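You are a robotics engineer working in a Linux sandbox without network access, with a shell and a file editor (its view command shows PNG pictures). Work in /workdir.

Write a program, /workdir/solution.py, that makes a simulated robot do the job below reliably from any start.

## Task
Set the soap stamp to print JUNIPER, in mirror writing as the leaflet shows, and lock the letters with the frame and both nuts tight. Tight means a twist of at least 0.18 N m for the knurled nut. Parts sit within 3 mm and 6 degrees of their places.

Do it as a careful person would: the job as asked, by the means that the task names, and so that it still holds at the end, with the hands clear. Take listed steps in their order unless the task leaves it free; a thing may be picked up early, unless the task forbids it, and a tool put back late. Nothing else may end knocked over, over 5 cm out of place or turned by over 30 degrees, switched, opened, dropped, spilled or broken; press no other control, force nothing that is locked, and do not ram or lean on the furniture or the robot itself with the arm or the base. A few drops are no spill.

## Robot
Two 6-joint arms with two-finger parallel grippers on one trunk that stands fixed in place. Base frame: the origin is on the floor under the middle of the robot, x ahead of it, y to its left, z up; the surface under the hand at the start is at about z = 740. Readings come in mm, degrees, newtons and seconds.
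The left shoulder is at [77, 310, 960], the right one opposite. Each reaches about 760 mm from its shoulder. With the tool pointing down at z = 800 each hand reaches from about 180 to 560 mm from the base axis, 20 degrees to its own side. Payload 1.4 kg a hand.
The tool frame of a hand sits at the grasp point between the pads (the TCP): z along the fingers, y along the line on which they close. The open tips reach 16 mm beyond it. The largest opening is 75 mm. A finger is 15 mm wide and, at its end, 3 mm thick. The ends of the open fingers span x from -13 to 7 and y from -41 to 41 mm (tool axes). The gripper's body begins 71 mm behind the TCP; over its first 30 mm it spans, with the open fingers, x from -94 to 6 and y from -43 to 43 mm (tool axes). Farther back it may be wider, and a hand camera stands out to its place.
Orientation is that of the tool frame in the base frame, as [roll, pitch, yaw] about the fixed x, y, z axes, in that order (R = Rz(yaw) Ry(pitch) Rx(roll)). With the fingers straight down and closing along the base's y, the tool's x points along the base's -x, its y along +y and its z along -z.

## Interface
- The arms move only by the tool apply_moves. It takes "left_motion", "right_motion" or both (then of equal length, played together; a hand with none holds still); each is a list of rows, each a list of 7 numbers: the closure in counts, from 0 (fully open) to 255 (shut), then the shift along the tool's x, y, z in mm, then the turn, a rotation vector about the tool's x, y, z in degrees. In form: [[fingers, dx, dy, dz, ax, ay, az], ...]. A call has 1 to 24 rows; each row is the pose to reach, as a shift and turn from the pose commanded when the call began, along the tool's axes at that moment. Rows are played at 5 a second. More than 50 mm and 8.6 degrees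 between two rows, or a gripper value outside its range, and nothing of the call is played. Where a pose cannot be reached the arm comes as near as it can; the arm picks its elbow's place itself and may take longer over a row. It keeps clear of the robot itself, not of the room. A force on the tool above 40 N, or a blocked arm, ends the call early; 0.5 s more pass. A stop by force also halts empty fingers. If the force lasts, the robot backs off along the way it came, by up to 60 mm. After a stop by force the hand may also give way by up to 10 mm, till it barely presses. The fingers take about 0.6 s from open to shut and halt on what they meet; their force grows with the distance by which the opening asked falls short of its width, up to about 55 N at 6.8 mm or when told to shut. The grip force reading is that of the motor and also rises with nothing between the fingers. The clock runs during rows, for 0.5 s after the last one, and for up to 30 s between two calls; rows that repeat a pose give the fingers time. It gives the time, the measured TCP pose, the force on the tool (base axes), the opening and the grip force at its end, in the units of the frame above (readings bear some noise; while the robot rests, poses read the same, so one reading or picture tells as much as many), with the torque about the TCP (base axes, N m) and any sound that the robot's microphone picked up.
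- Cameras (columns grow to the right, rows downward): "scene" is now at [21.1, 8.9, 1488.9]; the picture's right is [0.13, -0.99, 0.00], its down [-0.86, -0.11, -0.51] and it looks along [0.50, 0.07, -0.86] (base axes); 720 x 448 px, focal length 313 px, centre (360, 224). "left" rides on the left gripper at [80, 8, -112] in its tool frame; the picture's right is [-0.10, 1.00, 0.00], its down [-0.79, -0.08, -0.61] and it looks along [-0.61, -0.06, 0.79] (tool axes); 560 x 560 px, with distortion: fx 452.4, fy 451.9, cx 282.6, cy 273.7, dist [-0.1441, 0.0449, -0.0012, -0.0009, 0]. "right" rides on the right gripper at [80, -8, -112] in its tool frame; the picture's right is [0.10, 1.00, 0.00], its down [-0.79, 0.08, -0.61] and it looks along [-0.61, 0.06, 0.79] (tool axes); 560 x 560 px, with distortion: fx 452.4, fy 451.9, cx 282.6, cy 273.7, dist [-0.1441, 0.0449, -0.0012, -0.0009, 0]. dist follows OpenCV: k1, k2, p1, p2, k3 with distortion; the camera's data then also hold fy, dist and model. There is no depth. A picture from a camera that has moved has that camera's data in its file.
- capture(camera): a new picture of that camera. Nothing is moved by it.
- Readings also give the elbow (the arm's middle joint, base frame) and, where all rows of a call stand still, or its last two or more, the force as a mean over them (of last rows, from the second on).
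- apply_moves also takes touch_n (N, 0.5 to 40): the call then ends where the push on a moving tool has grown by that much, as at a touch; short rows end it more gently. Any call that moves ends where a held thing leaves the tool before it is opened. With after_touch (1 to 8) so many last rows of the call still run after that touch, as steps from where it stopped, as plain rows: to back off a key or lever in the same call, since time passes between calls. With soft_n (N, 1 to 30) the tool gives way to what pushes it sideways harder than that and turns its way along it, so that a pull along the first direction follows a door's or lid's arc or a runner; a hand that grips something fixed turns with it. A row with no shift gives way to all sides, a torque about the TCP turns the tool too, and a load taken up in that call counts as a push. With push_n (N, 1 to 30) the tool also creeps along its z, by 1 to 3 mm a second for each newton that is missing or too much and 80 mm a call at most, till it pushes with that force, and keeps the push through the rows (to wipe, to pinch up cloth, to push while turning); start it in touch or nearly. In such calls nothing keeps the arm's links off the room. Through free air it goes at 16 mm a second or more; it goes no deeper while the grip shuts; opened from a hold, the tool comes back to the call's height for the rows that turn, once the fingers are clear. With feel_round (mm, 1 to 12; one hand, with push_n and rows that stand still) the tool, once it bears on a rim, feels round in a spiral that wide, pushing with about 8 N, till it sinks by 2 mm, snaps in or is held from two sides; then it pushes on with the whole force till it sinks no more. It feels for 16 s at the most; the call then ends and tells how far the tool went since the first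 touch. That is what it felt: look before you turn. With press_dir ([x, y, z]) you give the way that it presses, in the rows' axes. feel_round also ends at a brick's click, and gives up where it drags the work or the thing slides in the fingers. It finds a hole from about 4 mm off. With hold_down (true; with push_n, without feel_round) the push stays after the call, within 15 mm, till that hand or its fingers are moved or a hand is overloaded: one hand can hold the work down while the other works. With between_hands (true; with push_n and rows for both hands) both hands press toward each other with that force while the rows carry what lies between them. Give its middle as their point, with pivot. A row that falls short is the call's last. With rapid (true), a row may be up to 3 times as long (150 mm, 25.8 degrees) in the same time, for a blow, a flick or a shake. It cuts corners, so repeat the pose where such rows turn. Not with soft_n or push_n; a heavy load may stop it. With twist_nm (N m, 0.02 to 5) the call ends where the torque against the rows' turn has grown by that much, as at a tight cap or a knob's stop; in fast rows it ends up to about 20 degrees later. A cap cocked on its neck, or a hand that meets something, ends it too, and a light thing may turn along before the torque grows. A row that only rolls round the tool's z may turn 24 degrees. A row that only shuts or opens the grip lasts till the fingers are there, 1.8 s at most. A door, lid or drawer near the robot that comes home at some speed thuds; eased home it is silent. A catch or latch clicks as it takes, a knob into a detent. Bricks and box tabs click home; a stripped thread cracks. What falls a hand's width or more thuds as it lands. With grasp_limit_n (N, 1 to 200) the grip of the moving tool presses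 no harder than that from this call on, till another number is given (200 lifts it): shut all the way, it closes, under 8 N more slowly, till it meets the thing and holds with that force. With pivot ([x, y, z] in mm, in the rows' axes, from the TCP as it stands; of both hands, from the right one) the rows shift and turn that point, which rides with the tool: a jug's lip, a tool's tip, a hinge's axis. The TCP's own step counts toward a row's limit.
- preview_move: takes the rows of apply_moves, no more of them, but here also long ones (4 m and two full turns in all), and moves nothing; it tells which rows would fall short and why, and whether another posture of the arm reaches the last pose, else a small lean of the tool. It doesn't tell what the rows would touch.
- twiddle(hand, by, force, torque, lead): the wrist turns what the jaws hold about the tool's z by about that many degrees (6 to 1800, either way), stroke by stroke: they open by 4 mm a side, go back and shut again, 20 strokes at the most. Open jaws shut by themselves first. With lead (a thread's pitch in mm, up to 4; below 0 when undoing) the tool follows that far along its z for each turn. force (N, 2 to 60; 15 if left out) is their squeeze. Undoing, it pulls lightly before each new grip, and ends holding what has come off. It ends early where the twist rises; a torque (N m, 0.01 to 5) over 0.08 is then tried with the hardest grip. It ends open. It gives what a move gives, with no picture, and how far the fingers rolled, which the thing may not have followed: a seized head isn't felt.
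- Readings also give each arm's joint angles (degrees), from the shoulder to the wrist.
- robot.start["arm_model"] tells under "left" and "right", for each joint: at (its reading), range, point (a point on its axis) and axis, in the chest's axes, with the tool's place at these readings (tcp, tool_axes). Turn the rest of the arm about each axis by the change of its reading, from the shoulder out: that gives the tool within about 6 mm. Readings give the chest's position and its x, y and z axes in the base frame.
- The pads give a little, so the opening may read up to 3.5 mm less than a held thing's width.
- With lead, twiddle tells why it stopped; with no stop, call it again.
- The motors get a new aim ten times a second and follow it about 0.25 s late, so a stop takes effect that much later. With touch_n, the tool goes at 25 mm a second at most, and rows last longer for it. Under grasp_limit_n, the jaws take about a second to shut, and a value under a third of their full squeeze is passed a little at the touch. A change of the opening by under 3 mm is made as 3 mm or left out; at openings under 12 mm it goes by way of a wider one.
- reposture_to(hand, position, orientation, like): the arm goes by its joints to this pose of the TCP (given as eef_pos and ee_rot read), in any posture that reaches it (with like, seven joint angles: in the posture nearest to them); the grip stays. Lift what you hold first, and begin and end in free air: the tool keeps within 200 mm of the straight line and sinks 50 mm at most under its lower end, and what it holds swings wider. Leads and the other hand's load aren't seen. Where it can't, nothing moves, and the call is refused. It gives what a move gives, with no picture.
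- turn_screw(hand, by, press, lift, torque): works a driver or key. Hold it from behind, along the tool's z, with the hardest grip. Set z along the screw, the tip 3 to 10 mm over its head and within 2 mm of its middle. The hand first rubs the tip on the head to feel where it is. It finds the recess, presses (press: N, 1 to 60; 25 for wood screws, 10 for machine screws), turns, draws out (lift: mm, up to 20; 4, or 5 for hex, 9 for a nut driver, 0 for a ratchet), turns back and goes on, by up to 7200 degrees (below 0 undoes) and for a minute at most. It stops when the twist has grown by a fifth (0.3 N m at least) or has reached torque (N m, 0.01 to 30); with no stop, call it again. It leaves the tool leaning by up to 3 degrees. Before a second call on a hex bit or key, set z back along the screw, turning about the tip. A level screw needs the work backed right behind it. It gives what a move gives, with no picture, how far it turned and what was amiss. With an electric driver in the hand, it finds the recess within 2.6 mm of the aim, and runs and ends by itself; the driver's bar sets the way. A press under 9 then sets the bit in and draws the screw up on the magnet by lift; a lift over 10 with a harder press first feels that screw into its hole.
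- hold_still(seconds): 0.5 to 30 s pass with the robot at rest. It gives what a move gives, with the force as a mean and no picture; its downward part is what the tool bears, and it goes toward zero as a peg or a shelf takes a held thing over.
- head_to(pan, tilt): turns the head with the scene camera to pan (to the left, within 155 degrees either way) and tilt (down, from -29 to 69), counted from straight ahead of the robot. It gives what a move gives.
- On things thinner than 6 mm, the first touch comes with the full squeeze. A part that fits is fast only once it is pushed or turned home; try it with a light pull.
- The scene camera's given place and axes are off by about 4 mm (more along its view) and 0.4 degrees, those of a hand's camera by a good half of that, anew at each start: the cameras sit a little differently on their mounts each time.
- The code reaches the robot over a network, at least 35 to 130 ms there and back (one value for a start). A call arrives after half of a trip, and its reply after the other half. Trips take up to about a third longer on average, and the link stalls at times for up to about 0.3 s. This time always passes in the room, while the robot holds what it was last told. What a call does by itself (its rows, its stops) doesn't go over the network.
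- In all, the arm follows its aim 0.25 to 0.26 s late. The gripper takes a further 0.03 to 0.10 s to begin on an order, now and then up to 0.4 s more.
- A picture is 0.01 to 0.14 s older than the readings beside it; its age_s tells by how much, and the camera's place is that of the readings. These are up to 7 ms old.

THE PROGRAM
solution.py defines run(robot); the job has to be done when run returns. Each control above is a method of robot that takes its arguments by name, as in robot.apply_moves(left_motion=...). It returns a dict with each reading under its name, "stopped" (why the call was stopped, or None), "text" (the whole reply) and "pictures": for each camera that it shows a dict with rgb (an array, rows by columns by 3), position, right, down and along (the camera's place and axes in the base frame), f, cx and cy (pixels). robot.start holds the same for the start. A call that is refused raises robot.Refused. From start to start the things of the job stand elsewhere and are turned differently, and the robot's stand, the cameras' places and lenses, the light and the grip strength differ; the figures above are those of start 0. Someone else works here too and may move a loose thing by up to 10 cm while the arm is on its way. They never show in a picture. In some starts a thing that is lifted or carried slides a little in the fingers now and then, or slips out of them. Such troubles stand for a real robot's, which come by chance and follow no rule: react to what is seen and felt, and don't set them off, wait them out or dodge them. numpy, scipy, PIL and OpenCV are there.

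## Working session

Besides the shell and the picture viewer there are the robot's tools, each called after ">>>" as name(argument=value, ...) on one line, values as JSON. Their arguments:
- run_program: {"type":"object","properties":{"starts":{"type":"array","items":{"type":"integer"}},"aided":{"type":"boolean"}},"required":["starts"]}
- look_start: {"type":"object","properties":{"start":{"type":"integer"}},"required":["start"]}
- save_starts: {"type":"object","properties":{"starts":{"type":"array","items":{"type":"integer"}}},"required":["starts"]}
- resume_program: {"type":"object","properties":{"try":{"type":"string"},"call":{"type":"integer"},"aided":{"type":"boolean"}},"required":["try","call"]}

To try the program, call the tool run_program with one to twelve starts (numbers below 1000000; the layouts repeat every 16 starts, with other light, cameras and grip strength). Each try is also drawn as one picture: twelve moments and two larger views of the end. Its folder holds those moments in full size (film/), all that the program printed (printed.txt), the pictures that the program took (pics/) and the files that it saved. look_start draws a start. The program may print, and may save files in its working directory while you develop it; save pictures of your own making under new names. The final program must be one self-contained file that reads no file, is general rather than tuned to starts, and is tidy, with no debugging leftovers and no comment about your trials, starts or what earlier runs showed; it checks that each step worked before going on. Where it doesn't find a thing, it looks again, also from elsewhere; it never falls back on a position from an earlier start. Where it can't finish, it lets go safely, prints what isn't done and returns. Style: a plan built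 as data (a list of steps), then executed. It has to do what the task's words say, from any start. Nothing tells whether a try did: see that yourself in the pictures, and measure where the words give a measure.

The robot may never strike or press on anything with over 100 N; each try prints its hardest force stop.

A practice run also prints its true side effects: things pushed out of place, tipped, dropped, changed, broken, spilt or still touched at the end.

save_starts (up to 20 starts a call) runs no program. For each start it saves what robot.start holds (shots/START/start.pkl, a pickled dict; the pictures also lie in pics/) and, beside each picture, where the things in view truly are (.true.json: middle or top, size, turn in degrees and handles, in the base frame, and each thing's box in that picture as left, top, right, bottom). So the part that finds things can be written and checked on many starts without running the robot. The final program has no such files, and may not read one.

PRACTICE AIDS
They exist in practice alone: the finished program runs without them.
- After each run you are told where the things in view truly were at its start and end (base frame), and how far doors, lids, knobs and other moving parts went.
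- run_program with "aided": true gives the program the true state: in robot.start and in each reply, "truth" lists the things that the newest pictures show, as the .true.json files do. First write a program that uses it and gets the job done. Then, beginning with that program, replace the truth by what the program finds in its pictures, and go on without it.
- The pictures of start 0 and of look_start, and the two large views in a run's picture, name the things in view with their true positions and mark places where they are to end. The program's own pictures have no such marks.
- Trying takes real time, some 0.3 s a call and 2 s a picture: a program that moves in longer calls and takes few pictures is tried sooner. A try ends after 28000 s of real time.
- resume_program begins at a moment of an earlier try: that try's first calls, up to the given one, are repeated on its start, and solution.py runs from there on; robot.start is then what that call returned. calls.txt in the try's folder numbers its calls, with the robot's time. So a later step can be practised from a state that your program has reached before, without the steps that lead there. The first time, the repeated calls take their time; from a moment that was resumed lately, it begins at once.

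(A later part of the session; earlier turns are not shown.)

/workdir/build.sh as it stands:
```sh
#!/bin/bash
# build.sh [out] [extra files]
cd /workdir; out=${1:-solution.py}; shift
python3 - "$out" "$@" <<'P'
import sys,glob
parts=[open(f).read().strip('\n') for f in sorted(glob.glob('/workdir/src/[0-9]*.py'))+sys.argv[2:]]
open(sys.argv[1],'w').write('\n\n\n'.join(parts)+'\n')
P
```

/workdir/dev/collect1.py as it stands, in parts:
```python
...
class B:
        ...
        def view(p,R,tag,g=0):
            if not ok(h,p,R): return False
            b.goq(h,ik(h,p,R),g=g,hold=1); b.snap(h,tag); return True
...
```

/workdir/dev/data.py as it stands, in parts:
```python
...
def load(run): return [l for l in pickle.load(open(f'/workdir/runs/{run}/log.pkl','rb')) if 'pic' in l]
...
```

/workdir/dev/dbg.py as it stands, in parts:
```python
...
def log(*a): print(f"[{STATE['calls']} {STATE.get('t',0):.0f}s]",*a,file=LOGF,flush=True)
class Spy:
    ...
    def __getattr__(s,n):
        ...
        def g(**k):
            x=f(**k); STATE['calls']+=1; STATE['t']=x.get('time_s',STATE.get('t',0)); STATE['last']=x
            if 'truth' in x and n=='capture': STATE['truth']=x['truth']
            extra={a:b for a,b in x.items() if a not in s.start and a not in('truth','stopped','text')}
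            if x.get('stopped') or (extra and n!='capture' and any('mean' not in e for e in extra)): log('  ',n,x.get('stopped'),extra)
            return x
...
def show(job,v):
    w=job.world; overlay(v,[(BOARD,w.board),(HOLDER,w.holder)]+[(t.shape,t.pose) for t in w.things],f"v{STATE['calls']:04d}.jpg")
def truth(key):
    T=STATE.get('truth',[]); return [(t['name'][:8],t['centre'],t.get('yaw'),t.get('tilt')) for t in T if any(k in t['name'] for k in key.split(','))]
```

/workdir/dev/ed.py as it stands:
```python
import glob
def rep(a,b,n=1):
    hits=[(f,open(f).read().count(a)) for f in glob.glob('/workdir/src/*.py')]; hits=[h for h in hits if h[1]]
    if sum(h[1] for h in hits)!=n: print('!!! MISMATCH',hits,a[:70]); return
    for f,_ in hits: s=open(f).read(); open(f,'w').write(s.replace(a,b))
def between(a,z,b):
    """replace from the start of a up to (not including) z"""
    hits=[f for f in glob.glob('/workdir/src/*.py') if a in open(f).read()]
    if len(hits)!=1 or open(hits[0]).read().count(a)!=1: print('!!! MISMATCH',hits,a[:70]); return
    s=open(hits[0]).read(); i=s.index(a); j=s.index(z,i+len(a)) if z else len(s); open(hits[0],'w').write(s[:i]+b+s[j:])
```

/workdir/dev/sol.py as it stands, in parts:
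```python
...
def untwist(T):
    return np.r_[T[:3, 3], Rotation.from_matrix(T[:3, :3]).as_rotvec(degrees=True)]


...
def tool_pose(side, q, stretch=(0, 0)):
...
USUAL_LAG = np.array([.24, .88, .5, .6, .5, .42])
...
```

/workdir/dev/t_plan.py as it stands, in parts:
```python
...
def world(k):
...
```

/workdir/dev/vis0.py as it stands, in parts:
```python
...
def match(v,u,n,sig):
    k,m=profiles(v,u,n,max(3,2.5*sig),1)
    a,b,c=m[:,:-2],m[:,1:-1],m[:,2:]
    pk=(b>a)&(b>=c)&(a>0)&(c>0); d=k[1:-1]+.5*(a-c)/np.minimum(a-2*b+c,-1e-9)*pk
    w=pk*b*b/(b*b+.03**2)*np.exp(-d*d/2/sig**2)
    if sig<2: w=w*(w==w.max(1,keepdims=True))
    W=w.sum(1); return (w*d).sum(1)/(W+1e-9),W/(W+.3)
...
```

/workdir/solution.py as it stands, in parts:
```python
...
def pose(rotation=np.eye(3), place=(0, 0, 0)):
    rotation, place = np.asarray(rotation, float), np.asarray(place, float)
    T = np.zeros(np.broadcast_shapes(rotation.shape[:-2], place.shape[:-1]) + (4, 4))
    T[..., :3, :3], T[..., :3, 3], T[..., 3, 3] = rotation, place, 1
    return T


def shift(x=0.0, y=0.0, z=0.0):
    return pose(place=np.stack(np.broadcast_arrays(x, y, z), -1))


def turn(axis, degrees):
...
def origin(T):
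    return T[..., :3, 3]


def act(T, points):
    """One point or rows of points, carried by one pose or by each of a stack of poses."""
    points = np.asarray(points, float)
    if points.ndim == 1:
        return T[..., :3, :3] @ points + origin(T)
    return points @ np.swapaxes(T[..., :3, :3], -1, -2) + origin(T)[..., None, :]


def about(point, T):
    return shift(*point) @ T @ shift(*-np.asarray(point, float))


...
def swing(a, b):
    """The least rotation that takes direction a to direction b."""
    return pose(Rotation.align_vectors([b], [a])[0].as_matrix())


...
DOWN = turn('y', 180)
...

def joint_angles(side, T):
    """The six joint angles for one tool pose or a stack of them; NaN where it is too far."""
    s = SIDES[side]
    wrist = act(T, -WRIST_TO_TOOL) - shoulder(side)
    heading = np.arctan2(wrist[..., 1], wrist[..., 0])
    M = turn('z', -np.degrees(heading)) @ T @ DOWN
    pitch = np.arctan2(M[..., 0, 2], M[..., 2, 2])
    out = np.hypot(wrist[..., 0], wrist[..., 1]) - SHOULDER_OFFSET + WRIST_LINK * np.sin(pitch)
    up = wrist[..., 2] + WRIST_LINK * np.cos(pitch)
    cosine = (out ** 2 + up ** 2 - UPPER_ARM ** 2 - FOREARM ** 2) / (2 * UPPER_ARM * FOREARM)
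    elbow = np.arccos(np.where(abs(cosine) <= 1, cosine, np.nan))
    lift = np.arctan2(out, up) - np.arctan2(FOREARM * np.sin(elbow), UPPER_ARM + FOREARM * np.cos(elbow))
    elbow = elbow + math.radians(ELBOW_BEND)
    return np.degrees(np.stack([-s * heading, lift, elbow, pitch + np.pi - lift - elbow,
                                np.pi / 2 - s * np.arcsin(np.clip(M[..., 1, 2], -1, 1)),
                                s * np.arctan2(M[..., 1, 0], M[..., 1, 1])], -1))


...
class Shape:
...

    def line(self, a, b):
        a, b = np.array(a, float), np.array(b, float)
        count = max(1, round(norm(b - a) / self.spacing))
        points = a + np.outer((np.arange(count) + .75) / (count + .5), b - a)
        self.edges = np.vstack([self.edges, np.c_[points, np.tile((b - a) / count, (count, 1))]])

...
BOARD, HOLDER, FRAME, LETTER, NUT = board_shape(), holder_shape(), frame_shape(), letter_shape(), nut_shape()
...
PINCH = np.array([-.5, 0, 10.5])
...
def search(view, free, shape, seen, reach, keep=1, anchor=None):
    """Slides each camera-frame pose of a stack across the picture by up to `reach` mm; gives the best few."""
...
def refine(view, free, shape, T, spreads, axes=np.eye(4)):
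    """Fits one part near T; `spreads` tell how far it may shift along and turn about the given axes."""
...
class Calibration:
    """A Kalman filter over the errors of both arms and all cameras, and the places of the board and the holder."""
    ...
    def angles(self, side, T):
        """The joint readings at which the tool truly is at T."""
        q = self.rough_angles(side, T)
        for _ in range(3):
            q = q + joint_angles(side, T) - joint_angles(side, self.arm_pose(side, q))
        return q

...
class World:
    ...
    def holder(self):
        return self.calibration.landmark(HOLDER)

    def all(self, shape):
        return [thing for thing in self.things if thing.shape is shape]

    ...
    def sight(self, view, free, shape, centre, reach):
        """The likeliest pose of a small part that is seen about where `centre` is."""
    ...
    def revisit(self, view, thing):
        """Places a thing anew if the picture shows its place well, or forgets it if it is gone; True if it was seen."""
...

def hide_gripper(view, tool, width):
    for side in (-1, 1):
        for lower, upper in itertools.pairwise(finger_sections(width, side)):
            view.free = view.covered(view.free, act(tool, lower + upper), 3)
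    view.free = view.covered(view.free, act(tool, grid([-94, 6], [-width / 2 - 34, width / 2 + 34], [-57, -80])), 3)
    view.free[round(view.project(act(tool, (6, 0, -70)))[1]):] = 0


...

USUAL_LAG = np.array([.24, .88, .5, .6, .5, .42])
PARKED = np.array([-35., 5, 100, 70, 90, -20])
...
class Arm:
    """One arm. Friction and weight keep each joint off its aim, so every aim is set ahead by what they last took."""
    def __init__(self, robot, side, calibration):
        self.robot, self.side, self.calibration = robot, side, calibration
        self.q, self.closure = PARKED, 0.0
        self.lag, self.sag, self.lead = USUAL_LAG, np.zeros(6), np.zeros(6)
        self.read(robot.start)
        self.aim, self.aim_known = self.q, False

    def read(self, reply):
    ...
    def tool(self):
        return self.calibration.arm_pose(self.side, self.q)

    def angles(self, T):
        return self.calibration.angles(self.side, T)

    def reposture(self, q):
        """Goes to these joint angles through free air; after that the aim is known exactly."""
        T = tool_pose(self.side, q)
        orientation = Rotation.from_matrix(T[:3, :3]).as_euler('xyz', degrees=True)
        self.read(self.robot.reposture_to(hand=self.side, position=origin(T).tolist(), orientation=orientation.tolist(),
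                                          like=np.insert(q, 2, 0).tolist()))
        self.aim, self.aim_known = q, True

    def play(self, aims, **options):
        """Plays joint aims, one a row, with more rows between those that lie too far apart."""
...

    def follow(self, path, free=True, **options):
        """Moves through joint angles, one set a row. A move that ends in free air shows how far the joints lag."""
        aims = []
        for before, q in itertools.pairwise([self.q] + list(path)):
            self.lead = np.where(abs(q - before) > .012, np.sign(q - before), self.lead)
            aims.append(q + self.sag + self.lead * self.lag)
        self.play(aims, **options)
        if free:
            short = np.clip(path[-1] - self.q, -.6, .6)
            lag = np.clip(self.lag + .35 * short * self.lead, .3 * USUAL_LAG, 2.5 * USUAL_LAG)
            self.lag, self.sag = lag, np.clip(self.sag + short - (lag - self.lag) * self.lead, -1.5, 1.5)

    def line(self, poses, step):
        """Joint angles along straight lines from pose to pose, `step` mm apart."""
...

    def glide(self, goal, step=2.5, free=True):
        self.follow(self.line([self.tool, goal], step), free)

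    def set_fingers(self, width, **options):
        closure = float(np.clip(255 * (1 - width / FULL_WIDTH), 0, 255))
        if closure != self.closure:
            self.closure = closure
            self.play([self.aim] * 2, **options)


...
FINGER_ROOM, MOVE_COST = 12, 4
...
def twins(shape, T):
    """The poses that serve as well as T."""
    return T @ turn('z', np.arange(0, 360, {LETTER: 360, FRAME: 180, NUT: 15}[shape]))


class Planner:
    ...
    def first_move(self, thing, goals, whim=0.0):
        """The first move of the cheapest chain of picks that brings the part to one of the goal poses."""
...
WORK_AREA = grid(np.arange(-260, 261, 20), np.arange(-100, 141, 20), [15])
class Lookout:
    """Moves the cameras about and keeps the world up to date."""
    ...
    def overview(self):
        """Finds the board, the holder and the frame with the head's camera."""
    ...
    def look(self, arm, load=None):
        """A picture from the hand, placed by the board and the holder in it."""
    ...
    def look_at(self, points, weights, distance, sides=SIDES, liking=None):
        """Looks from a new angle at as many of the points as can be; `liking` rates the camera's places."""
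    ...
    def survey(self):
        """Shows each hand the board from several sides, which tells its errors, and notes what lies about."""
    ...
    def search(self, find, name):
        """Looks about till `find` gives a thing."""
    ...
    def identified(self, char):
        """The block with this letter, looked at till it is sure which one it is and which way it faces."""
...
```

View /workdir/tmp/m.png

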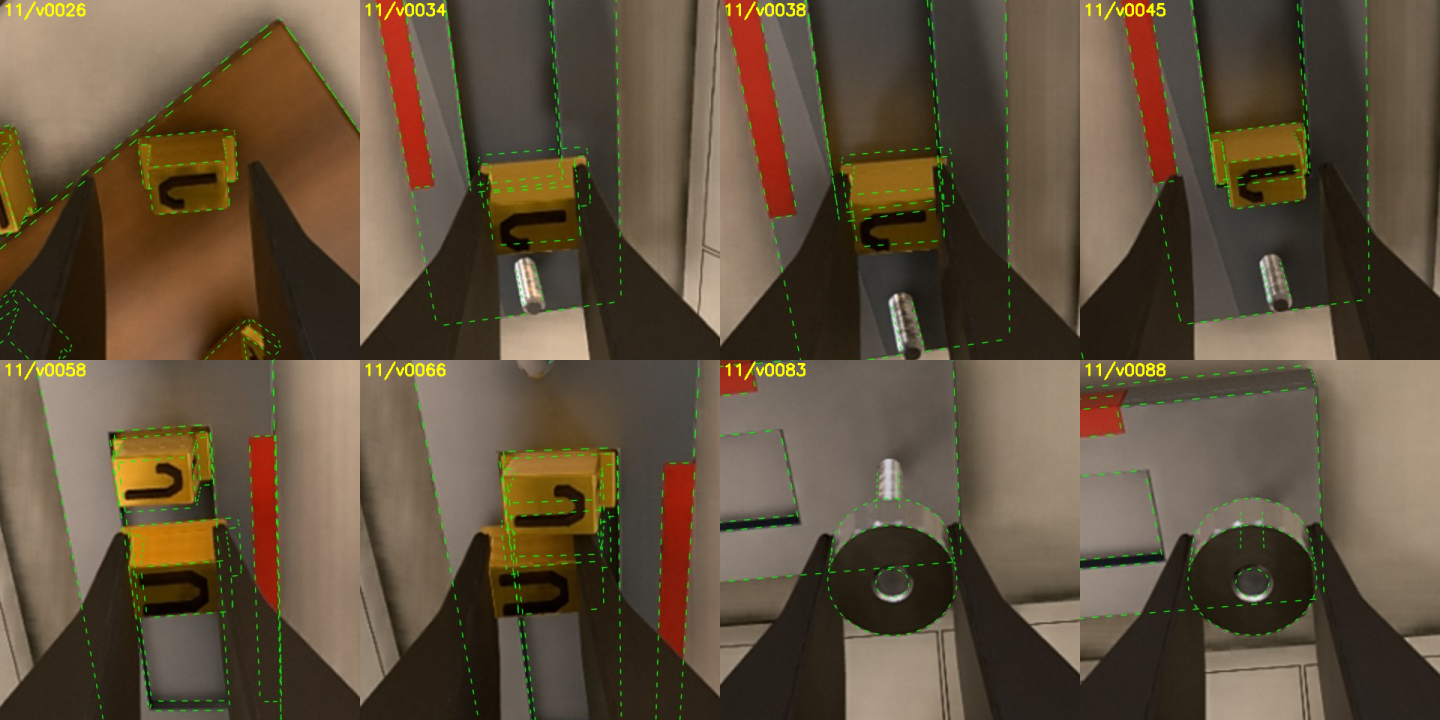

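```bash
cd /workdir; sed -i "s/any('mean' not in e for e in extra)/any('mean' not in e and 'allow' not in e for e in extra)/; s/log('  ',n,x.get('stopped'),extra)/log('  ',n,x.get('stopped'),{a:b for a,b in extra.items() if 'mean' not in a and 'allow' not in a})/" dev/dbg.py
cat > dev/x2.py <<'P'
def run(robot):
    n=int(os.getcwd().split('start')[1]); robot=Spy(robot); t0=time.time()
    if n==27:
        job=Lookout(robot); w=job.world; job.overview(); a=job.arms['left']
        for k in range(3): job.look_at(act(w.board,WORK_AREA),np.where((abs(WORK_AREA[:, :2] - (0, 30)) < (200, 110)).all(1), 1, .2),310,['left'])
        G=lambda:w.holder@shift(z=12)@DOWN@turn('z',180)@shift(*-PINCH)
        job.go(a,a.angles(shift(z=45)@G())); job.look(a); a.glide(G()); a.set_fingers(0); log(a.width,a.force)
        for d in [(0,0,15),(0,0,-8),(0,0,8),(0,-90,0),(0,0,-16)]:
            a.glide(shift(*d)@a.tool,4,False); log(d,a.force,a.moment,origin(a.tool))
        a.set_fingers(75)
        for d in [(0,0,15),(0,0,-8),(0,0,40)]:
            a.glide(shift(*d)@a.tool,4,False); log(d,a.force,a.moment,origin(a.tool))
        job.look(a); log(truth('holder')); return
    c=Calibration(); a=Arm(robot,'left',c); a.reposture(PARKED); D=[]
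    rng=np.random.default_rng(n)
    p,yaw,pit=[((520,60,850),90,-30),((420,200,850),20,0)][n%2]
    q0=a.angles(shift(*p)@turn('z',yaw)@turn('y',-pit)@DOWN); a.play([q0])
    def go(tag,aims): a.play(aims); D.append((tag,np.array(aims),a.q,np.delete(a.reply['left_joint angles'],2),a.force,a.moment,a.reply['time_s']))
    go('init',np.linspace(q0,q0+2,12))
    for x in np.r_[np.arange(1.85,-1,-.15),np.arange(-1,2.01,.15)]: go('stair',[q0+x])
    for rows in(1,3,8):
        for x in(-.3,2,-2,2): go('step%d'%rows,np.linspace(a.aim,q0+x,rows+1)[1:]); go('hold',[a.aim]*3)
    for k in range(40):
        go('rand',np.linspace(a.aim,q0+rng.uniform(-2,2,6),1+rng.choice([1,3,8]))[1:])
    pickle.dump((q0,D),open('log.pkl','wb')); log(time.time()-t0)
P
./build.sh solution.py dev/dbg.py dev/x2.py
```

```text
(no output)
```

>>> run_program(starts=[11,0,7,27], aided=true)

```text
start 11: the program ran to its end; ended at 125 s after 107 calls; force stops 0; side effects: none; picture: runs/013_start11/film.png
truly, at the start (base frame, mm): type holder middle [476.0, 212.0, 760.0], turned -89.0 degrees; letter j type block middle [307.0, 342.0, 760.0], turned -33.0 degrees; letter u type block middle [282.0, 132.0, 752.0], turned 179.0 degrees; letter n type block middle [281.0, 298.0, 752.0], turned 60.0 degrees; letter i type block middle [319.0, 26.0, 760.0], turned -90.0 degrees; letter p type block middle [280.0, 206.0, 752.0], turned -67.0 degrees; letter e type block middle [284.0, 245.0, 752.0], turned 176.0 degrees; letter r type block middle [365.0, 314.0, 760.0], turned -167.0 degrees; locking frame middle [386.0, 190.0, 759.0], turned -90.0 degrees; knurled nut middle [426.0, 381.0, 750.0], turned 91.0 degrees; knurled nut middle [383.0, 50.0, 758.0], turned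 90.0 degrees; letter a type block middle [319.0, 272.0, 760.0], turned -90.0 degrees; letter l type block middle [319.0, 149.0, 760.0], turned -90.0 degrees; type board middle [355.0, 190.0, 747.0], turned -90.0 degrees; gift tray middle [465.0, -170.0, 754.0], turned -90.0 degrees; face cloth middle [411.0, 540.0, 760.0], its own corners [[498.0, 575.0, 772.0], [422.0, 500.0, 742.0], [486.0, 497.0, 747.0], [295.0, 637.0, 750.0]], 28% lying open
truly, at the end (base frame, mm): type holder middle [476.0, 212.0, 760.0], turned -89.0 degrees; letter j type block middle [307.0, 342.0, 760.0], turned -33.0 degrees; letter u type block middle [282.0, 132.0, 752.0], turned 179.0 degrees; letter n type block middle [281.0, 298.0, 752.0], turned 60.0 degrees; letter i type block middle [319.0, 26.0, 760.0], turned -90.0 degrees; letter p type block middle [280.0, 206.0, 752.0], turned -67.0 degrees; letter e type block middle [284.0, 245.0, 752.0], turned 176.0 degrees; letter r type block middle [365.0, 314.0, 760.0], turned -167.0 degrees; locking frame middle [386.0, 190.0, 759.0], turned -90.0 degrees; knurled nut middle [426.0, 381.0, 750.0], turned 91.0 degrees; knurled nut middle [383.0, 50.0, 758.0], turned 90.0 degrees; type board middle [355.0, 190.0, 747.0], turned -90.0 degrees; letter l type block middle [319.0, 149.0, 760.0], turned -90.0 degrees; letter a type block middle [319.0, 272.0, 760.0], turned -90.0 degrees; leaflet middle [626.0, 190.0, 873.0], turned -90.0 degrees; gift tray middle [465.0, -170.0, 754.0], turned -90.0 degrees

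start 0: the program ran to its end; ended at 127 s after 107 calls; force stops 0; side effects: none; picture: runs/013_start0/film.png
truly, at the start (base frame, mm): type holder middle [528.0, 40.0, 760.0], turned -90.0 degrees; letter j type block middle [332.0, 214.0, 752.0], turned -81.0 degrees; letter u type block middle [369.0, -83.0, 760.0], turned -90.0 degrees; letter n type block middle [439.0, 259.0, 751.0], turned -166.0 degrees; letter i type block middle [478.0, -78.0, 752.0], turned 166.0 degrees; letter p type block middle [409.0, 239.0, 757.0], turned -159.0 degrees; letter e type block middle [403.0, -149.0, 760.0], turned 57.0 degrees; letter r type block middle [374.0, 167.0, 760.0], turned 8.0 degrees; locking frame middle [436.0, 40.0, 759.0], turned -90.0 degrees; knurled nut middle [457.0, 155.0, 758.0], turned -56.0 degrees; knurled nut middle [334.0, 76.0, 750.0], turned 89.0 degrees; gift tray middle [515.0, -320.0, 754.0], turned -90.0 degrees; letter l type block middle [369.0, -1.0, 760.0], turned -90.0 degrees; face cloth middle [461.0, 390.0, 760.0], its own corners [[548.0, 425.0, 772.0], [472.0, 350.0, 742.0], [536.0, 347.0, 747.0], [345.0, 487.0, 750.0]], 28% lying open; type board middle [405.0, 40.0, 747.0], turned -90.0 degrees; letter a type block middle [369.0, 122.0, 760.0], turned -90.0 degrees
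truly, at the end (base frame, mm): type holder middle [528.0, 40.0, 760.0], turned -90.0 degrees; letter j type block middle [332.0, 214.0, 752.0], turned -81.0 degrees; letter u type block middle [369.0, -83.0, 760.0], turned -90.0 degrees; letter n type block middle [439.0, 259.0, 751.0], turned -166.0 degrees; letter i type block middle [478.0, -78.0, 752.0], turned 166.0 degrees; letter p type block middle [409.0, 239.0, 757.0], turned -159.0 degrees; letter e type block middle [403.0, -149.0, 760.0], turned 57.0 degrees; letter r type block middle [374.0, 167.0, 760.0], turned 8.0 degrees; locking frame middle [436.0, 40.0, 759.0], turned -90.0 degrees; knurled nut middle [457.0, 155.0, 758.0], turned -56.0 degrees; knurled nut middle [334.0, 76.0, 750.0], turned 89.0 degrees; type board middle [405.0, 40.0, 747.0], turned -90.0 degrees; leaflet middle [679.0, 46.0, 873.0], turned -90.0 degrees; letter a type block middle [369.0, 122.0, 760.0], turned -90.0 degrees; letter l type block middle [369.0, -1.0, 760.0], turned -90.0 degrees; gift tray middle [515.0, -320.0, 754.0], turned -90.0 degrees

start 7: the program ran to its end; ended at 134 s after 107 calls; force stops 0; side effects: none; picture: runs/013_start7/film.png
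truly, at the start (base frame, mm): type holder middle [526.0, -41.0, 760.0], turned -91.0 degrees; letter j type block middle [488.0, 105.0, 746.0], turned 156.0 degrees; letter u type block middle [480.0, -199.0, 756.0], turned -103.0 degrees; letter n type block middle [412.0, 170.0, 760.0], turned -12.0 degrees; letter i type block middle [334.0, -5.0, 752.0], turned -12.0 degrees; letter p type block middle [355.0, 195.0, 746.0], turned 105.0 degrees; letter e type block middle [391.0, -6.0, 760.0], turned -25.0 degrees; letter r type block middle [417.0, -167.0, 760.0], turned -34.0 degrees; locking frame middle [436.0, -10.0, 759.0], turned -90.0 degrees; knurled nut middle [394.0, 125.0, 758.0], turned -123.0 degrees; knurled nut middle [412.0, -215.0, 750.0], turned 168.0 degrees; face cloth middle [461.0, 340.0, 760.0], its own corners [[548.0, 375.0, 772.0], [472.0, 300.0, 742.0], [536.0, 297.0, 747.0], [345.0, 437.0, 750.0]], 28% lying open; letter l type block middle [369.0, -51.0, 760.0], turned -90.0 degrees; type board middle [405.0, -10.0, 747.0], turned -90.0 degrees; letter a type block middle [369.0, 72.0, 760.0], turned -90.0 degrees; guest soap middle [606.0, 405.0, 752.0], turned -87.0 degrees
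truly, at the end (base frame, mm): type holder middle [526.0, -41.0, 760.0], turned -91.0 degrees; letter j type block middle [488.0, 105.0, 746.0], turned 156.0 degrees; letter u type block middle [480.0, -199.0, 756.0], turned -103.0 degrees; letter n type block middle [412.0, 170.0, 760.0], turned -12.0 degrees; letter i type block middle [334.0, -5.0, 752.0], turned -12.0 degrees; letter p type block middle [355.0, 195.0, 746.0], turned 105.0 degrees; letter e type block middle [391.0, -6.0, 760.0], turned -25.0 degrees; letter r type block middle [417.0, -167.0, 760.0], turned -34.0 degrees; locking frame middle [436.0, -10.0, 759.0], turned -90.0 degrees; knurled nut middle [394.0, 125.0, 758.0], turned -123.0 degrees; knurled nut middle [412.0, -215.0, 750.0], turned 168.0 degrees; face cloth middle [461.0, 340.0, 760.0], its own corners [[548.0, 375.0, 772.0], [472.0, 300.0, 742.0], [536.0, 297.0, 747.0], [345.0, 437.0, 750.0]], 28% lying open; letter a type block middle [369.0, 72.0, 760.0], turned -90.0 degrees; slatted soap dish middle [612.0, 293.0, 749.0], turned -90.0 degrees; type board middle [405.0, -10.0, 747.0], turned -90.0 degrees; letter l type block middle [369.0, -51.0, 760.0], turned -90.0 degrees

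start 27: the program ran to its end; ended at 55 s after 26 calls; force stops 0; side effects: none; picture: runs/013_start27/film.png
truly, at the start (base frame, mm): type holder middle [476.0, 213.0, 760.0], turned -89.0 degrees; letter j type block middle [307.0, 342.0, 760.0], turned -33.0 degrees; letter u type block middle [282.0, 132.0, 752.0], turned 179.0 degrees; letter n type block middle [281.0, 298.0, 752.0], turned 60.0 degrees; letter i type block middle [319.0, 26.0, 760.0], turned -90.0 degrees; letter p type block middle [280.0, 206.0, 752.0], turned -67.0 degrees; letter e type block middle [284.0, 245.0, 752.0], turned 176.0 degrees; letter r type block middle [365.0, 314.0, 760.0], turned -167.0 degrees; locking frame middle [386.0, 190.0, 759.0], turned -90.0 degrees; knurled nut middle [426.0, 381.0, 750.0], turned 91.0 degrees; knurled nut middle [383.0, 50.0, 758.0], turned 90.0 degrees; letter a type block middle [319.0, 272.0, 760.0], turned -90.0 degrees; letter l type block middle [319.0, 149.0, 760.0], turned -90.0 degrees; type board middle [355.0, 190.0, 747.0], turned -90.0 degrees; gift tray middle [465.0, -170.0, 754.0], turned -90.0 degrees; face cloth middle [411.0, 540.0, 760.0], its own corners [[498.0, 575.0, 772.0], [422.0, 500.0, 742.0], [486.0, 497.0, 747.0], [294.0, 637.0, 750.0]], 28% lying open
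truly, at the end (base frame, mm): type holder middle [479.0, 169.0, 760.0], turned -86.0 degrees; letter j type block middle [307.0, 342.0, 760.0], turned -33.0 degrees; letter u type block middle [282.0, 132.0, 752.0], turned 179.0 degrees; letter n type block middle [281.0, 298.0, 752.0], turned 60.0 degrees; letter i type block middle [319.0, 26.0, 760.0], turned -90.0 degrees; letter p type block middle [280.0, 206.0, 752.0], turned -67.0 degrees; letter e type block middle [284.0, 245.0, 752.0], turned 176.0 degrees; letter r type block middle [365.0, 314.0, 760.0], turned -167.0 degrees; locking frame middle [386.0, 190.0, 759.0], turned -90.0 degrees; knurled nut middle [426.0, 381.0, 750.0], turned 91.0 degrees; knurled nut middle [383.0, 50.0, 758.0], turned 90.0 degrees; leaflet middle [626.0, 190.0, 873.0], turned -90.0 degrees; type board middle [355.0, 190.0, 747.0], turned -90.0 degrees; letter l type block middle [319.0, 149.0, 760.0], turned -90.0 degrees; letter a type block middle [319.0, 272.0, 760.0], turned -90.0 degrees; new lavender soap bar middle [273.0, -614.0, 770.0], turned -1.0 degrees
```

```bash
cd /workdir; cat runs/013*/log.txt | cut -c1-260; python3 -c "import matplotlib" ; cd dev; python3 - <<'P'
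import pickle,numpy as np
np.set_printoptions(suppress=True,precision=2,linewidth=190)
q0,D=pickle.load(open('../runs/013_start11/log.pkl','rb')); print(q0)
for d in D[:65]: print(d[0],'%.2f'%(d[1][-1]-q0)[0],d[2]-q0,d[1][-1]-d[2])
P
```

```text
[107 127s] 124.69776773452759
[107 125s] 123.4456946849823
[16 38s] 55.8 [-4.  -0.5  3.6]
[17 40s] (0, 0, 15) [ 0.4 -0.8 -9.9] [-0.28 -0.16  0.  ] [473.48 212.82 766.97]
[18 41s] (0, 0, -8) [1.1 0.2 4. ] [ 0.11 -0.26 -0.01] [474.85 212.91 765.27]
[19 42s] (0, 0, 8) [ 1.1 -1.1 -7.9] [-0.11 -0.04 -0.06] [474.23 213.02 766.67]
[20 47s] (0, -90, 0) [-3.4  8.9  2.2] [-0.01 -0.33  0.01] [476.84 161.48 765.48]
[21 49s] (0, 0, -16) [0.9 0.3 9.1] [0.33 0.47 0.  ] [477.95 164.35 764.28]
[23 52s] (0, 0, 15) [ 0.   0.3 -2.5] [ 0.02 -0.07  0.02] [478.35 163.9  770.08]
[24 53s] (0, 0, -8) [ 3.9 -0.4  0.4] [ 0.01  0.09 -0.02] [480.17 162.88 763.9 ]
[25 55s] (0, 0, 40) [-0.1 -0.3 -1.5] [ 0.02 -0.02  0.01] [479.82 162.69 802.61]
[26 55s] [('type hol', [479.0, 169.0, 760.0], -86.0, 0)]
[107 134s] 129.22884964942932
[11.93 36.06 88.13 56.51 89.86 31.93]
init 2.00 [1.84 1.29 1.57 1.49 1.57 1.89] [0.16 0.71 0.43 0.51 0.43 0.11]
stair 1.85 [1.9  1.4  1.51 1.67 1.54 1.93] [-0.05  0.45  0.34  0.18  0.31 -0.08]
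stair 1.70 [1.7  1.35 1.58 1.59 1.47 1.84] [-0.    0.35  0.12  0.11  0.23 -0.14]
stair 1.55 [1.6  1.3  1.58 1.42 1.49 1.84] [-0.05  0.25 -0.03  0.13  0.06 -0.29]
stair 1.40 [1.6  1.34 1.55 1.55 1.52 1.84] [-0.2   0.06 -0.15 -0.15 -0.12 -0.44]
stair 1.25 [1.5  1.41 1.43 1.39 1.42 1.74] [-0.25 -0.16 -0.18 -0.14 -0.17 -0.49]
stair 1.10 [1.41 1.33 1.42 1.37 1.29 1.26] [-0.31 -0.23 -0.32 -0.27 -0.19 -0.16]
stair 0.95 [1.27 1.34 1.07 1.15 1.19 1.12] [-0.32 -0.39 -0.12 -0.2  -0.24 -0.17]
stair 0.80 [1.18 1.27 1.11 0.82 1.19 1.05] [-0.38 -0.47 -0.31 -0.02 -0.39 -0.25]
stair 0.65 [1.11 1.34 0.94 1.05 1.22 1.07] [-0.46 -0.69 -0.29 -0.4  -0.57 -0.42]
stair 0.50 [0.84 1.29 0.79 0.9  0.86 0.9 ] [-0.34 -0.79 -0.29 -0.4  -0.36 -0.4 ]
stair 0.35 [0.57 1.22 0.65 0.81 0.59 0.73] [-0.22 -0.87 -0.3  -0.46 -0.24 -0.38]
stair 0.20 [0.32 1.28 0.35 0.86 0.49 0.59] [-0.12 -1.08 -0.15 -0.66 -0.29 -0.39]
stair 0.05 [0.26 1.01 0.41 0.52 0.38 0.34] [-0.21 -0.96 -0.36 -0.47 -0.33 -0.29]
stair -0.10 [0.28 1.03 0.32 0.64 0.46 0.36] [-0.38 -1.13 -0.42 -0.74 -0.56 -0.46]
stair -0.25 [0.19 0.59 0.23 0.25 0.33 0.28] [-0.44 -0.84 -0.48 -0.5  -0.58 -0.53]
stair -0.40 [0.04 0.65 0.09 0.34 0.33 0.23] [-0.44 -1.05 -0.49 -0.74 -0.73 -0.63]
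stair -0.55 [-0.18  0.41 -0.08 -0.06  0.    0.22] [-0.37 -0.96 -0.47 -0.49 -0.55 -0.77]
stair -0.70 [-0.42  0.34 -0.76 -0.13 -0.18 -0.42] [-0.28 -1.04  0.06 -0.57 -0.52 -0.28]
stair -0.85 [-0.5   0.11 -0.71 -0.44 -0.23 -0.3 ] [-0.35 -0.96 -0.14 -0.41 -0.62 -0.55]
stair -1.00 [-0.6   0.12 -0.7  -0.56 -0.4  -0.4 ] [-0.4  -1.12 -0.3  -0.44 -0.6  -0.6 ]
stair -0.85 [-0.69  0.17 -0.74 -0.58 -0.4  -0.78] [-0.16 -1.02 -0.11 -0.27 -0.45 -0.07]
stair -0.70 [-0.55  0.12 -0.81 -0.41 -0.32 -0.75] [-0.15 -0.82  0.11 -0.29 -0.38  0.05]
stair -0.55 [-0.56  0.07 -0.65 -0.64 -0.35 -0.75] [ 0.01 -0.62  0.1   0.09 -0.2   0.2 ]
stair -0.40 [-0.49  0.01 -0.5  -0.6  -0.32 -0.79] [ 0.09 -0.41  0.1   0.2  -0.08  0.39]
stair -0.25 [-0.4   0.04 -0.52 -0.62 -0.32 -0.5 ] [ 0.15 -0.29  0.27  0.37  0.07  0.25]
stair -0.10 [-0.33  0.11 -0.46 -0.38 -0.3  -0.43] [ 0.23 -0.21  0.36  0.28  0.2   0.33]
stair 0.05 [-0.15  0.08 -0.22 -0.46 -0.27 -0.45] [ 0.2  -0.03  0.27  0.51  0.32  0.5 ]
stair 0.20 [ 0.    0.2   0.06 -0.09 -0.16  0.  ] [0.2  0.   0.14 0.29 0.36 0.2 ]
stair 0.35 [ 0.25  0.15  0.12 -0.11  0.2   0.25] [0.1  0.2  0.23 0.46 0.15 0.1 ]
stair 0.50 [0.28 0.17 0.3  0.   0.12 0.18] [0.22 0.33 0.2  0.5  0.38 0.32]
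stair 0.65 [ 0.28  0.18  0.31 -0.02  0.12  0.18] [0.37 0.47 0.34 0.67 0.53 0.47]
stair 0.80 [0.59 0.24 0.48 0.27 0.38 0.38] [0.21 0.56 0.32 0.53 0.42 0.42]
stair 0.95 [0.74 0.45 0.61 0.67 0.62 0.43] [0.21 0.5  0.34 0.28 0.33 0.52]
stair 1.10 [0.81 0.37 0.92 0.4  0.53 0.49] [0.29 0.73 0.18 0.7  0.57 0.61]
stair 1.25 [1.03 0.4  1.22 0.51 0.81 1.11] [0.22 0.85 0.03 0.74 0.44 0.14]
stair 1.40 [1.03 0.7  1.36 0.84 0.91 1.1 ] [0.37 0.7  0.04 0.56 0.49 0.3 ]
stair 1.55 [1.35 0.9  1.52 1.15 1.18 1.31] [0.2  0.65 0.03 0.4  0.37 0.24]
stair 1.70 [1.43 1.08 1.54 1.28 1.32 1.28] [0.27 0.62 0.16 0.42 0.38 0.42]
stair 1.85 [1.61 1.05 1.64 1.27 1.4  1.36] [0.24 0.8  0.21 0.58 0.45 0.49]
stair 2.00 [1.86 1.41 1.61 1.63 1.53 1.49] [0.14 0.59 0.39 0.37 0.47 0.51]
step1 -0.30 [-0.2   1.16  0.38  0.35 -0.04 -0.22] [-0.1  -1.46 -0.68 -0.65 -0.26 -0.08]
hold -0.30 [-0.18  0.83  0.28  0.25  0.05 -0.2 ] [-0.12 -1.13 -0.58 -0.55 -0.35 -0.1 ]
step1 2.00 [1.62 1.03 1.25 1.73 1.82 1.59] [0.38 0.97 0.75 0.27 0.18 0.41]
hold 2.00 [1.65 1.04 1.23 1.74 1.82 1.61] [0.35 0.96 0.77 0.26 0.18 0.39]
step1 -2.00 [-2.16 -1.43 -1.16 -1.17 -1.78 -2.06] [ 0.16 -0.57 -0.84 -0.83 -0.22  0.06]
hold -2.00 [-2.19 -1.41 -1.17 -1.18 -1.79 -2.09] [ 0.19 -0.59 -0.83 -0.82 -0.21  0.09]
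step1 2.00 [1.41 1.09 1.09 1.91 1.44 1.15] [0.59 0.91 0.91 0.09 0.56 0.85]
hold 2.00 [1.41 1.1  1.12 1.96 1.39 1.15] [0.59 0.9  0.88 0.04 0.61 0.85]
step3 -0.30 [-0.15  0.8  -0.07  0.63  0.04  0.04] [-0.15 -1.1  -0.23 -0.93 -0.34 -0.34]
hold -0.30 [-0.14  0.82 -0.13  0.58  0.09  0.05] [-0.16 -1.12 -0.17 -0.88 -0.39 -0.35]
step3 2.00 [1.88 1.26 1.04 1.76 1.56 1.43] [0.12 0.74 0.96 0.24 0.44 0.57]
hold 2.00 [1.92 1.26 1.08 1.78 1.64 1.48] [0.08 0.74 0.92 0.22 0.36 0.52]
step3 -2.00 [-1.88 -1.06 -1.23 -1.78 -1.47 -1.59] [-0.12 -0.94 -0.77 -0.22 -0.53 -0.41]
hold -2.00 [-1.89 -1.02 -1.34 -1.72 -1.46 -1.5 ] [-0.11 -0.98 -0.66 -0.28 -0.54 -0.5 ]
step3 2.00 [1.65 1.69 1.25 1.41 1.6  1.6 ] [0.35 0.31 0.75 0.59 0.4  0.4 ]
hold 2.00 [1.64 1.79 1.17 1.53 1.63 1.59] [0.36 0.21 0.83 0.47 0.37 0.41]
step8 -0.30 [0.02 0.79 0.18 0.41 0.26 0.2 ] [-0.32 -1.09 -0.48 -0.71 -0.56 -0.5 ]
hold -0.30 [-0.07  0.7   0.25  0.29  0.22  0.21] [-0.23 -1.   -0.55 -0.59 -0.52 -0.51]
step8 2.00 [1.76 1.08 2.32 1.33 1.47 1.48] [ 0.24  0.92 -0.32  0.67  0.53  0.52]
hold 2.00 [1.74 1.13 2.29 1.4  1.42 1.46] [ 0.26  0.87 -0.29  0.6   0.58  0.54]
step8 -2.00 [-1.71 -0.97 -1.48 -1.43 -1.7  -1.51] [-0.29 -1.03 -0.52 -0.57 -0.3  -0.49]
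hold -2.00 [-1.72 -0.95 -1.5  -1.41 -1.7  -1.52] [-0.28 -1.05 -0.5  -0.59 -0.3  -0.48]
step8 2.00 [1.79 1.62 1.67 1.73 1.52 1.61] [0.21 0.38 0.33 0.27 0.48 0.39]
hold 2.00 [1.8  1.64 1.61 1.76 1.51 1.62] [0.2  0.36 0.39 0.24 0.49 0.38]Traceback (most recent call last):
  File "<string>", line 1, in <module>
    import matplotlib
ModuleNotFoundError: No module named 'matplotlib'
```

```bash
cd /workdir; ./build.sh dev/sol.py; cd dev; python3 - <<'P'
import pickle,numpy as np
from sol import *
np.set_printoptions(suppress=True,precision=2,linewidth=190)
def jac(side,q):
    T=tool_pose(side,q); J=np.zeros((6,6))
    for k in range(6):
        d=untwist(inv(T)@tool_pose(side,q+np.eye(6)[k]*.01))*100; J[:,k]=np.r_[T[:3,:3]@d[:3],np.radians(T[:3,:3]@d[3:])]
    return J   # mm/deg, rad/deg
for s in(11,0,7):
    q0,D=pickle.load(open(f'../runs/013_start{s}/log.pkl','rb')); J=jac('left',q0)
    E=np.array([d[1][-1]-d[2] for d in D]); W=np.array([np.r_[d[4]/1000,d[5]] for d in D]); tau=W@J*180/np.pi
    K=np.array([np.polyfit(np.radians(E[:,k]),tau[:,k],1)[0] for k in range(6)])
    print(s,'K',K,'corr',np.array([np.corrcoef(E[:,k],tau[:,k])[0,1] for k in range(6)]))
    C=J[:3]@np.diag(1/K)@J[:3].T*(180/np.pi)**2/1000; print(' compliance mm/N',C.ravel())
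    for tag in('stair','rand'):
      for n in(1,3,8):
        X=[[] for _ in range(6)]
        for a,b in zip(D,D[1:]):
            if b[0]==tag and len(b[1])==n:
                for k in range(6):
                    dq=b[2][k]-a[2][k]; 
                    if abs(b[1][-1][k]-a[2][k])>(1.3 if tag=='rand' else .6)*USUAL_LAG[k]+(.3 if tag=='rand' else 0): X[k].append((b[1][-1]-b[2])[k]*np.sign(b[1][-1][k]-a[2][k]))
        if X[0]: print('  ',tag,n,np.array([np.mean(x) for x in X]),np.array([np.std(x) for x in X]))
    print(' q vs joint readings',np.std([d[2]-d[3] for d in D],0))
P
```

```text
11 K [-26.13 -20.29 -42.77 -12.23   0.89  -5.01] corr [-0.51 -0.52 -0.39 -0.17  0.06 -0.42]
 compliance mm/N [-6.64  6.6  -3.55  6.6  24.25 -3.79 -3.55 -3.79 -6.49]
   stair 1 [0.25 0.8  0.28 0.48 0.43 0.38] [0.11 0.2  0.14 0.16 0.14 0.16]
   rand 1 [0.33 0.96 0.56 0.49 0.39 0.37] [0.13 0.21 0.33 0.35 0.07 0.14]
   rand 3 [0.2  1.08 0.46 0.69 0.47 0.43] [0.15 0.31 0.45 0.29 0.11 0.2 ]
   rand 8 [0.33 0.96 0.42 0.42 0.57 0.49] [0.1  0.22 0.32 0.18 0.05 0.13]
 q vs joint readings [0.03 0.04 0.06 0.06 0.04 0.05]
0 K [-29.93 -22.16 -61.13  -3.35 -13.23  -4.93] corr [-0.2  -0.54 -0.56 -0.04 -0.49 -0.2 ]
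 compliance mm/N [-14.91  -0.89  -5.46  -0.89  -8.9    2.55  -5.46   2.55 -13.33]
   stair 1 [0.31 0.9  0.39 0.3  0.41 0.45] [0.1  0.18 0.18 0.19 0.12 0.2 ]
   rand 1 [0.32 1.02 0.42 0.52 0.41 0.46] [0.17 0.3  0.44 0.54 0.13 0.22]
   rand 3 [0.24 1.16 0.72 0.79 0.56 0.43] [0.12 0.24 0.43 0.35 0.12 0.15]
   rand 8 [0.27 1.04 0.48 0.58 0.44 0.4 ] [0.07 0.17 0.27 0.45 0.11 0.16]
 q vs joint readings [0.03 0.05 0.08 0.07 0.04 0.05]
7 K [-30.96 -16.82 -53.26   5.04  -1.5   -6.66] corr [-0.53 -0.44 -0.42  0.06 -0.13 -0.49]
 compliance mm/N [  7.1   -6.51  -4.85  -6.51 -21.74   3.71  -4.85   3.71  -8.12]
   stair 1 [0.19 0.79 0.3  0.32 0.46 0.38] [0.09 0.22 0.16 0.15 0.13 0.11]
   rand 1 [0.25 0.98 0.69 0.61 0.51 0.39] [0.14 0.   0.19 0.23 0.13 0.22]
   rand 3 [0.24 0.95 0.6  0.57 0.45 0.46] [0.09 0.14 0.33 0.16 0.11 0.14]
   rand 8 [0.26 0.96 0.41 0.54 0.56 0.43] [0.07 0.16 0.25 0.17 0.11 0.09]
 q vs joint readings [0.04 0.04 0.06 0.05 0.04 0.04]
```

```bash
cd /workdir/dev; python3 - <<'P'
from ed import *
rep("""def hide_gripper(""",'''def clamped(shape, held):
    """The pose in the tool's frame that a part takes when the pads centre it and square it up."""
    across = held[1, :3] * (1, 1, 0) if shape is NUT else held[1, :3] * (abs(held[1, :3]) == abs(held[1, :3]).max())
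    middle = act(held, shape.middle)
    return shift(y=-middle[1]) @ about(middle, swing(held[:3, :3] @ across, (0, 1, 0))) @ held


def sight_in_hand(view, shape, tool, held):
    """The best match of a held part, which may have slid and turned between the pads."""
    def fitted(T):
        return refine(view, view.free, shape, tool @ clamped(shape, inv(tool) @ T), [1.2, .4, 1.2, .6, 4, .6], tool)

    slips = about(PINCH, turn('y', np.arange(-40, 41, 2.5))) @ held
    others = [fitted(view.pose @ seen) for seen in search(view, view.free, shape, inv(view.pose) @ tool @ slips, 7, 3)]
    same, other = fitted(tool @ held), max(others, key=lambda match: match.score)
    return other if other.score > 1.08 * same.score else same


def hide_gripper(''')
rep("""def joint_angles(side, T):""",'''def jacobian(side, q, point):
    """How a point that rides with the tool shifts and turns for each degree of each joint."""
    moves = [tool_pose(side, q + step) @ inv(tool_pose(side, q)) for step in np.eye(6) * .01]
    return 100 * np.transpose([np.r_[act(move, point) - point, untwist(move)[3:]] for move in moves])


def joint_angles(side, T):''')
rep("USUAL_LAG = np.array([.24, .88, .5, .6, .5, .42])","USUAL_LAG = np.array([.25, .88, .38, .45, .45, .42])\nSTIFFNESS = np.radians([80, 80, 80, 10, 10, 10])")
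between("    def follow(self, path, free=True","    def line(self",'''    def follow(self, path, effort=0, **options):
        """Moves through joint angles, one set a row; `effort` is added to the aims to press on something."""
        aims = []
        for before, q in itertools.pairwise([self.q] + list(path)):
            self.lead = np.clip(self.lead + (q - before) / .05, -1, 1)
            aims.append(q + self.lead * USUAL_LAG)
        self.play(np.array(aims) + effort, **options)

    def effort(self, point, force, torque=(0, 0, 0)):
        """How far the aims must lie beyond the joints for the tool to exert this force (N) and torque (N m)."""
        work = np.r_[np.divide(force, 1000), np.radians(torque)] @ jacobian(self.side, self.q, self.as_read(point))
        return np.degrees(work) / STIFFNESS

    def as_read(self, point):
        return act(tool_pose(self.side, self.q) @ inv(self.tool), point)

''')
rep("""    def glide(self, goal, step=2.5, free=True):
        self.follow(self.line([self.tool, goal], step), free)""","""    def glide(self, goal, step=2.5):
        self.follow(self.line([self.tool, goal], step))""")
rep("        self.lag, self.sag, self.lead = USUAL_LAG, np.zeros(6), np.zeros(6)\n","        self.lead = np.zeros(6)\n")
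P
cat > x3.py <<'P'
def pick(job,thing,m):
    w=job.world; arm=job.arms[m.side]
    job.go(arm,arm.angles(shift(z=45)@thing.pose@m.grasp)); arm.set_fingers(m.width+FINGER_ROOM+2); arm.glide(shift(z=22)@thing.pose@m.grasp,5)
    v=job.look(arm); c=thing.centre; ok=w.revisit(v,thing); show(job,v); log('hover',ok,thing.centre-c,untwist(m.grasp@shift(*PINCH)))
    G=thing.pose@m.grasp; arm.glide(G); log('at',untwist(inv(G)@arm.tool))
    arm.set_fingers(0); log('grip',arm.width,arm.reply[m.side+'_gripper_force'],arm.force)
    held=clamped(thing.shape,inv(arm.tool)@thing.pose); arm.glide(shift(z=35)@G,7); thing.pose=arm.tool@held
    return arm,inhand(job,arm,thing,inv(held))
def inhand(job,arm,thing,g):
    thing.pose=arm.tool@inv(g); r0=untwist(inv(job.world.holder)@thing.pose)
    v=job.look(arm,thing); m=sight_in_hand(v,thing.shape,arm.tool,inv(g)); d=untwist(inv(thing.pose)@m.pose); thing.pose=m.pose; show(job,v)
    log('   read',r0[:3],'seen',untwist(inv(job.world.holder)@thing.pose),'slip',d,'%.2f'%m.edges,np.array([x.edges for x in v.landmarks.values()]),'F',arm.force); return inv(thing.pose)@arm.tool
def press(arm,point,force,rows=3):
    e=arm.effort(point,force); arm.play(list(np.linspace(arm.aim,arm.q+e,rows+1)[1:])+[arm.q+e])
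def run(robot):
    n=int(os.getcwd().split('start')[1]); robot=Spy(robot); job=Lookout(robot); w=job.world; job.survey(); rng=np.random.default_rng(0)
    if n in(11,27):
        th=w.all(NUT)[0]; S=lambda z,x=0,y=0:w.holder@shift(-68+x,y,z)@Z
        m=job.planner.first_move(th,twins(NUT,w.holder@shift(-68,0,41))); arm,g=pick(job,th,m)
        opts=twins(NUT,w.holder@shift(-68,0,41)); k=np.argmin([np.nan_to_num(abs(arm.angles(T@m.grasp)[5]),nan=999) for T in opts]); Z=turn('z',15*k)
        job.go(arm,arm.angles(S(65)@g),th); g=inhand(job,arm,th,g)
        arm.glide(S(45)@g,2); g=inhand(job,arm,th,g)
        if n==11:
            for k in range(30):
                arm.glide(S(40)@g,1.5); press(arm,origin(S(41)),(0,0,-6)); g=inhand(job,arm,th,g); r=origin(inv(S(41))@th.pose); log(k,'%.1f'%norm(r[:2]),[t for t in truth('nut') if t[1][2]>765])
                if k>12 and norm(r[:2])<.7: break
                arm.glide(S(50)@g,4)
        else:
            r=robot.apply_moves(**{arm.side+'_motion':[[255,0,0,0,0,0,0]]*5},push_n=8,feel_round=5); arm.read(r); g=inhand(job,arm,th,g); log(truth('nut'))
        for k in range(8):
            r=robot.twiddle(hand=arm.side,by=360,force=20,torque=.22,lead=1.0); arm.read(r); log(origin(arm.tool),arm.moment)
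            v=job.look(arm); th.pose=refine(v,v.free,NUT,th.pose,[.3,.3,3,1,1,1]).pose; show(job,v); log(untwist(inv(w.holder)@th.pose),truth('holder,nut'))
            if r['stopped']: break
        arm.aim=arm.q; arm.closure=255*(1-arm.width/75); arm.glide(shift(z=50)@arm.tool,6)
    if n==43:
        th=w.all(FRAME)[0]; m=job.planner.first_move(th,twins(FRAME,w.holder@shift(z=23))); arm,g=pick(job,th,m)
        Z=turn('z',0 if (w.holder[:3,0]@th.pose[:3,0])>0 else 180); S=lambda z:w.holder@shift(z=z)@Z
        job.go(arm,arm.angles(S(65)@g),th); g=inhand(job,arm,th,g)
        arm.glide(S(46)@g,2); g=inhand(job,arm,th,g)
        for k in range(16):
            arm.glide(S(37)@g,1.5); g=inhand(job,arm,th,g); log(k,act(inv(w.holder)@th.pose@Z,[[-68,0,0],[68,0,0]]).ravel()-[-68,0,41,68,0,41],truth('frame'))
            arm.glide(S(50)@g,4)
        arm.glide(S(30)@g,1.5); arm.set_fingers(50); arm.glide(shift(z=50)@arm.tool,6); job.look(arm); log(truth('frame'))
    if n==75:
        a=job.arms['left']; G=lambda:w.holder@shift(z=12)@DOWN@turn('z',180)@shift(*-PINCH); D=[]
        job.go(a,a.angles(shift(z=45)@G())); job.look(a); a.glide(G()); a.set_fingers(0); q0=a.q
        for k in range(40):
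            a.play(np.linspace(a.aim,q0+a.effort(origin(a.tool),rng.uniform([-6,-6,-22],[6,6,-6]),rng.uniform(-1,1,3)*[.2,.2,.4]),5)[1:]); D.append((a.aim,a.q,a.force,a.moment))
        pickle.dump(D,open('log.pkl','wb')); a.play([a.q]*3); a.set_fingers(75); a.glide(shift(z=50)@a.tool,6)
    if n in(59,6):
      for i,ch in enumerate('JUNI'):
        th=job.identified(ch); goals=w.holder@shift((3-i)*12+1.5,0,15.5)@turn('x',[7])
        m=job.planner.first_move(th,goals)
        if m.rest is not None: th.pose=th.pose@turn('z',180); m=job.planner.first_move(th,goals)
        arm,g=pick(job,th,m)
        H=lambda x,y,z:w.holder@shift((3-i)*12+1.5+x,-12.6+y,19+z)@turn('x',7)@shift(0,12,0)
        job.go(arm,arm.angles(H(-5,2,22)@g),th); g=inhand(job,arm,th,g)
        arm.glide(H(-5,2,-3)@g,2); g=inhand(job,arm,th,g)
        for F in [(0,0,-3),(0,-3,-2),(0,-1,-5),(3,0,-1),(1,0,-4)]:
            log(F); press(arm,origin(th.pose),w.holder[:3,:3]@F); g=inhand(job,arm,th,g)
        press(arm,origin(th.pose),(0,0,0),1)
        arm.set_fingers(28); arm.glide(shift(z=30)@arm.tool,6); th.base=HOLDER; v=job.look(arm); th.pose=w.sight(v,v.free,LETTER,th.centre,4).pose; show(job,v); log('final',untwist(inv(w.holder)@th.pose),truth('holder,letter '+ch.lower()))
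P
cd ..; ./build.sh solution.py dev/dbg.py dev/x3.py
```

```text
(no output)
```

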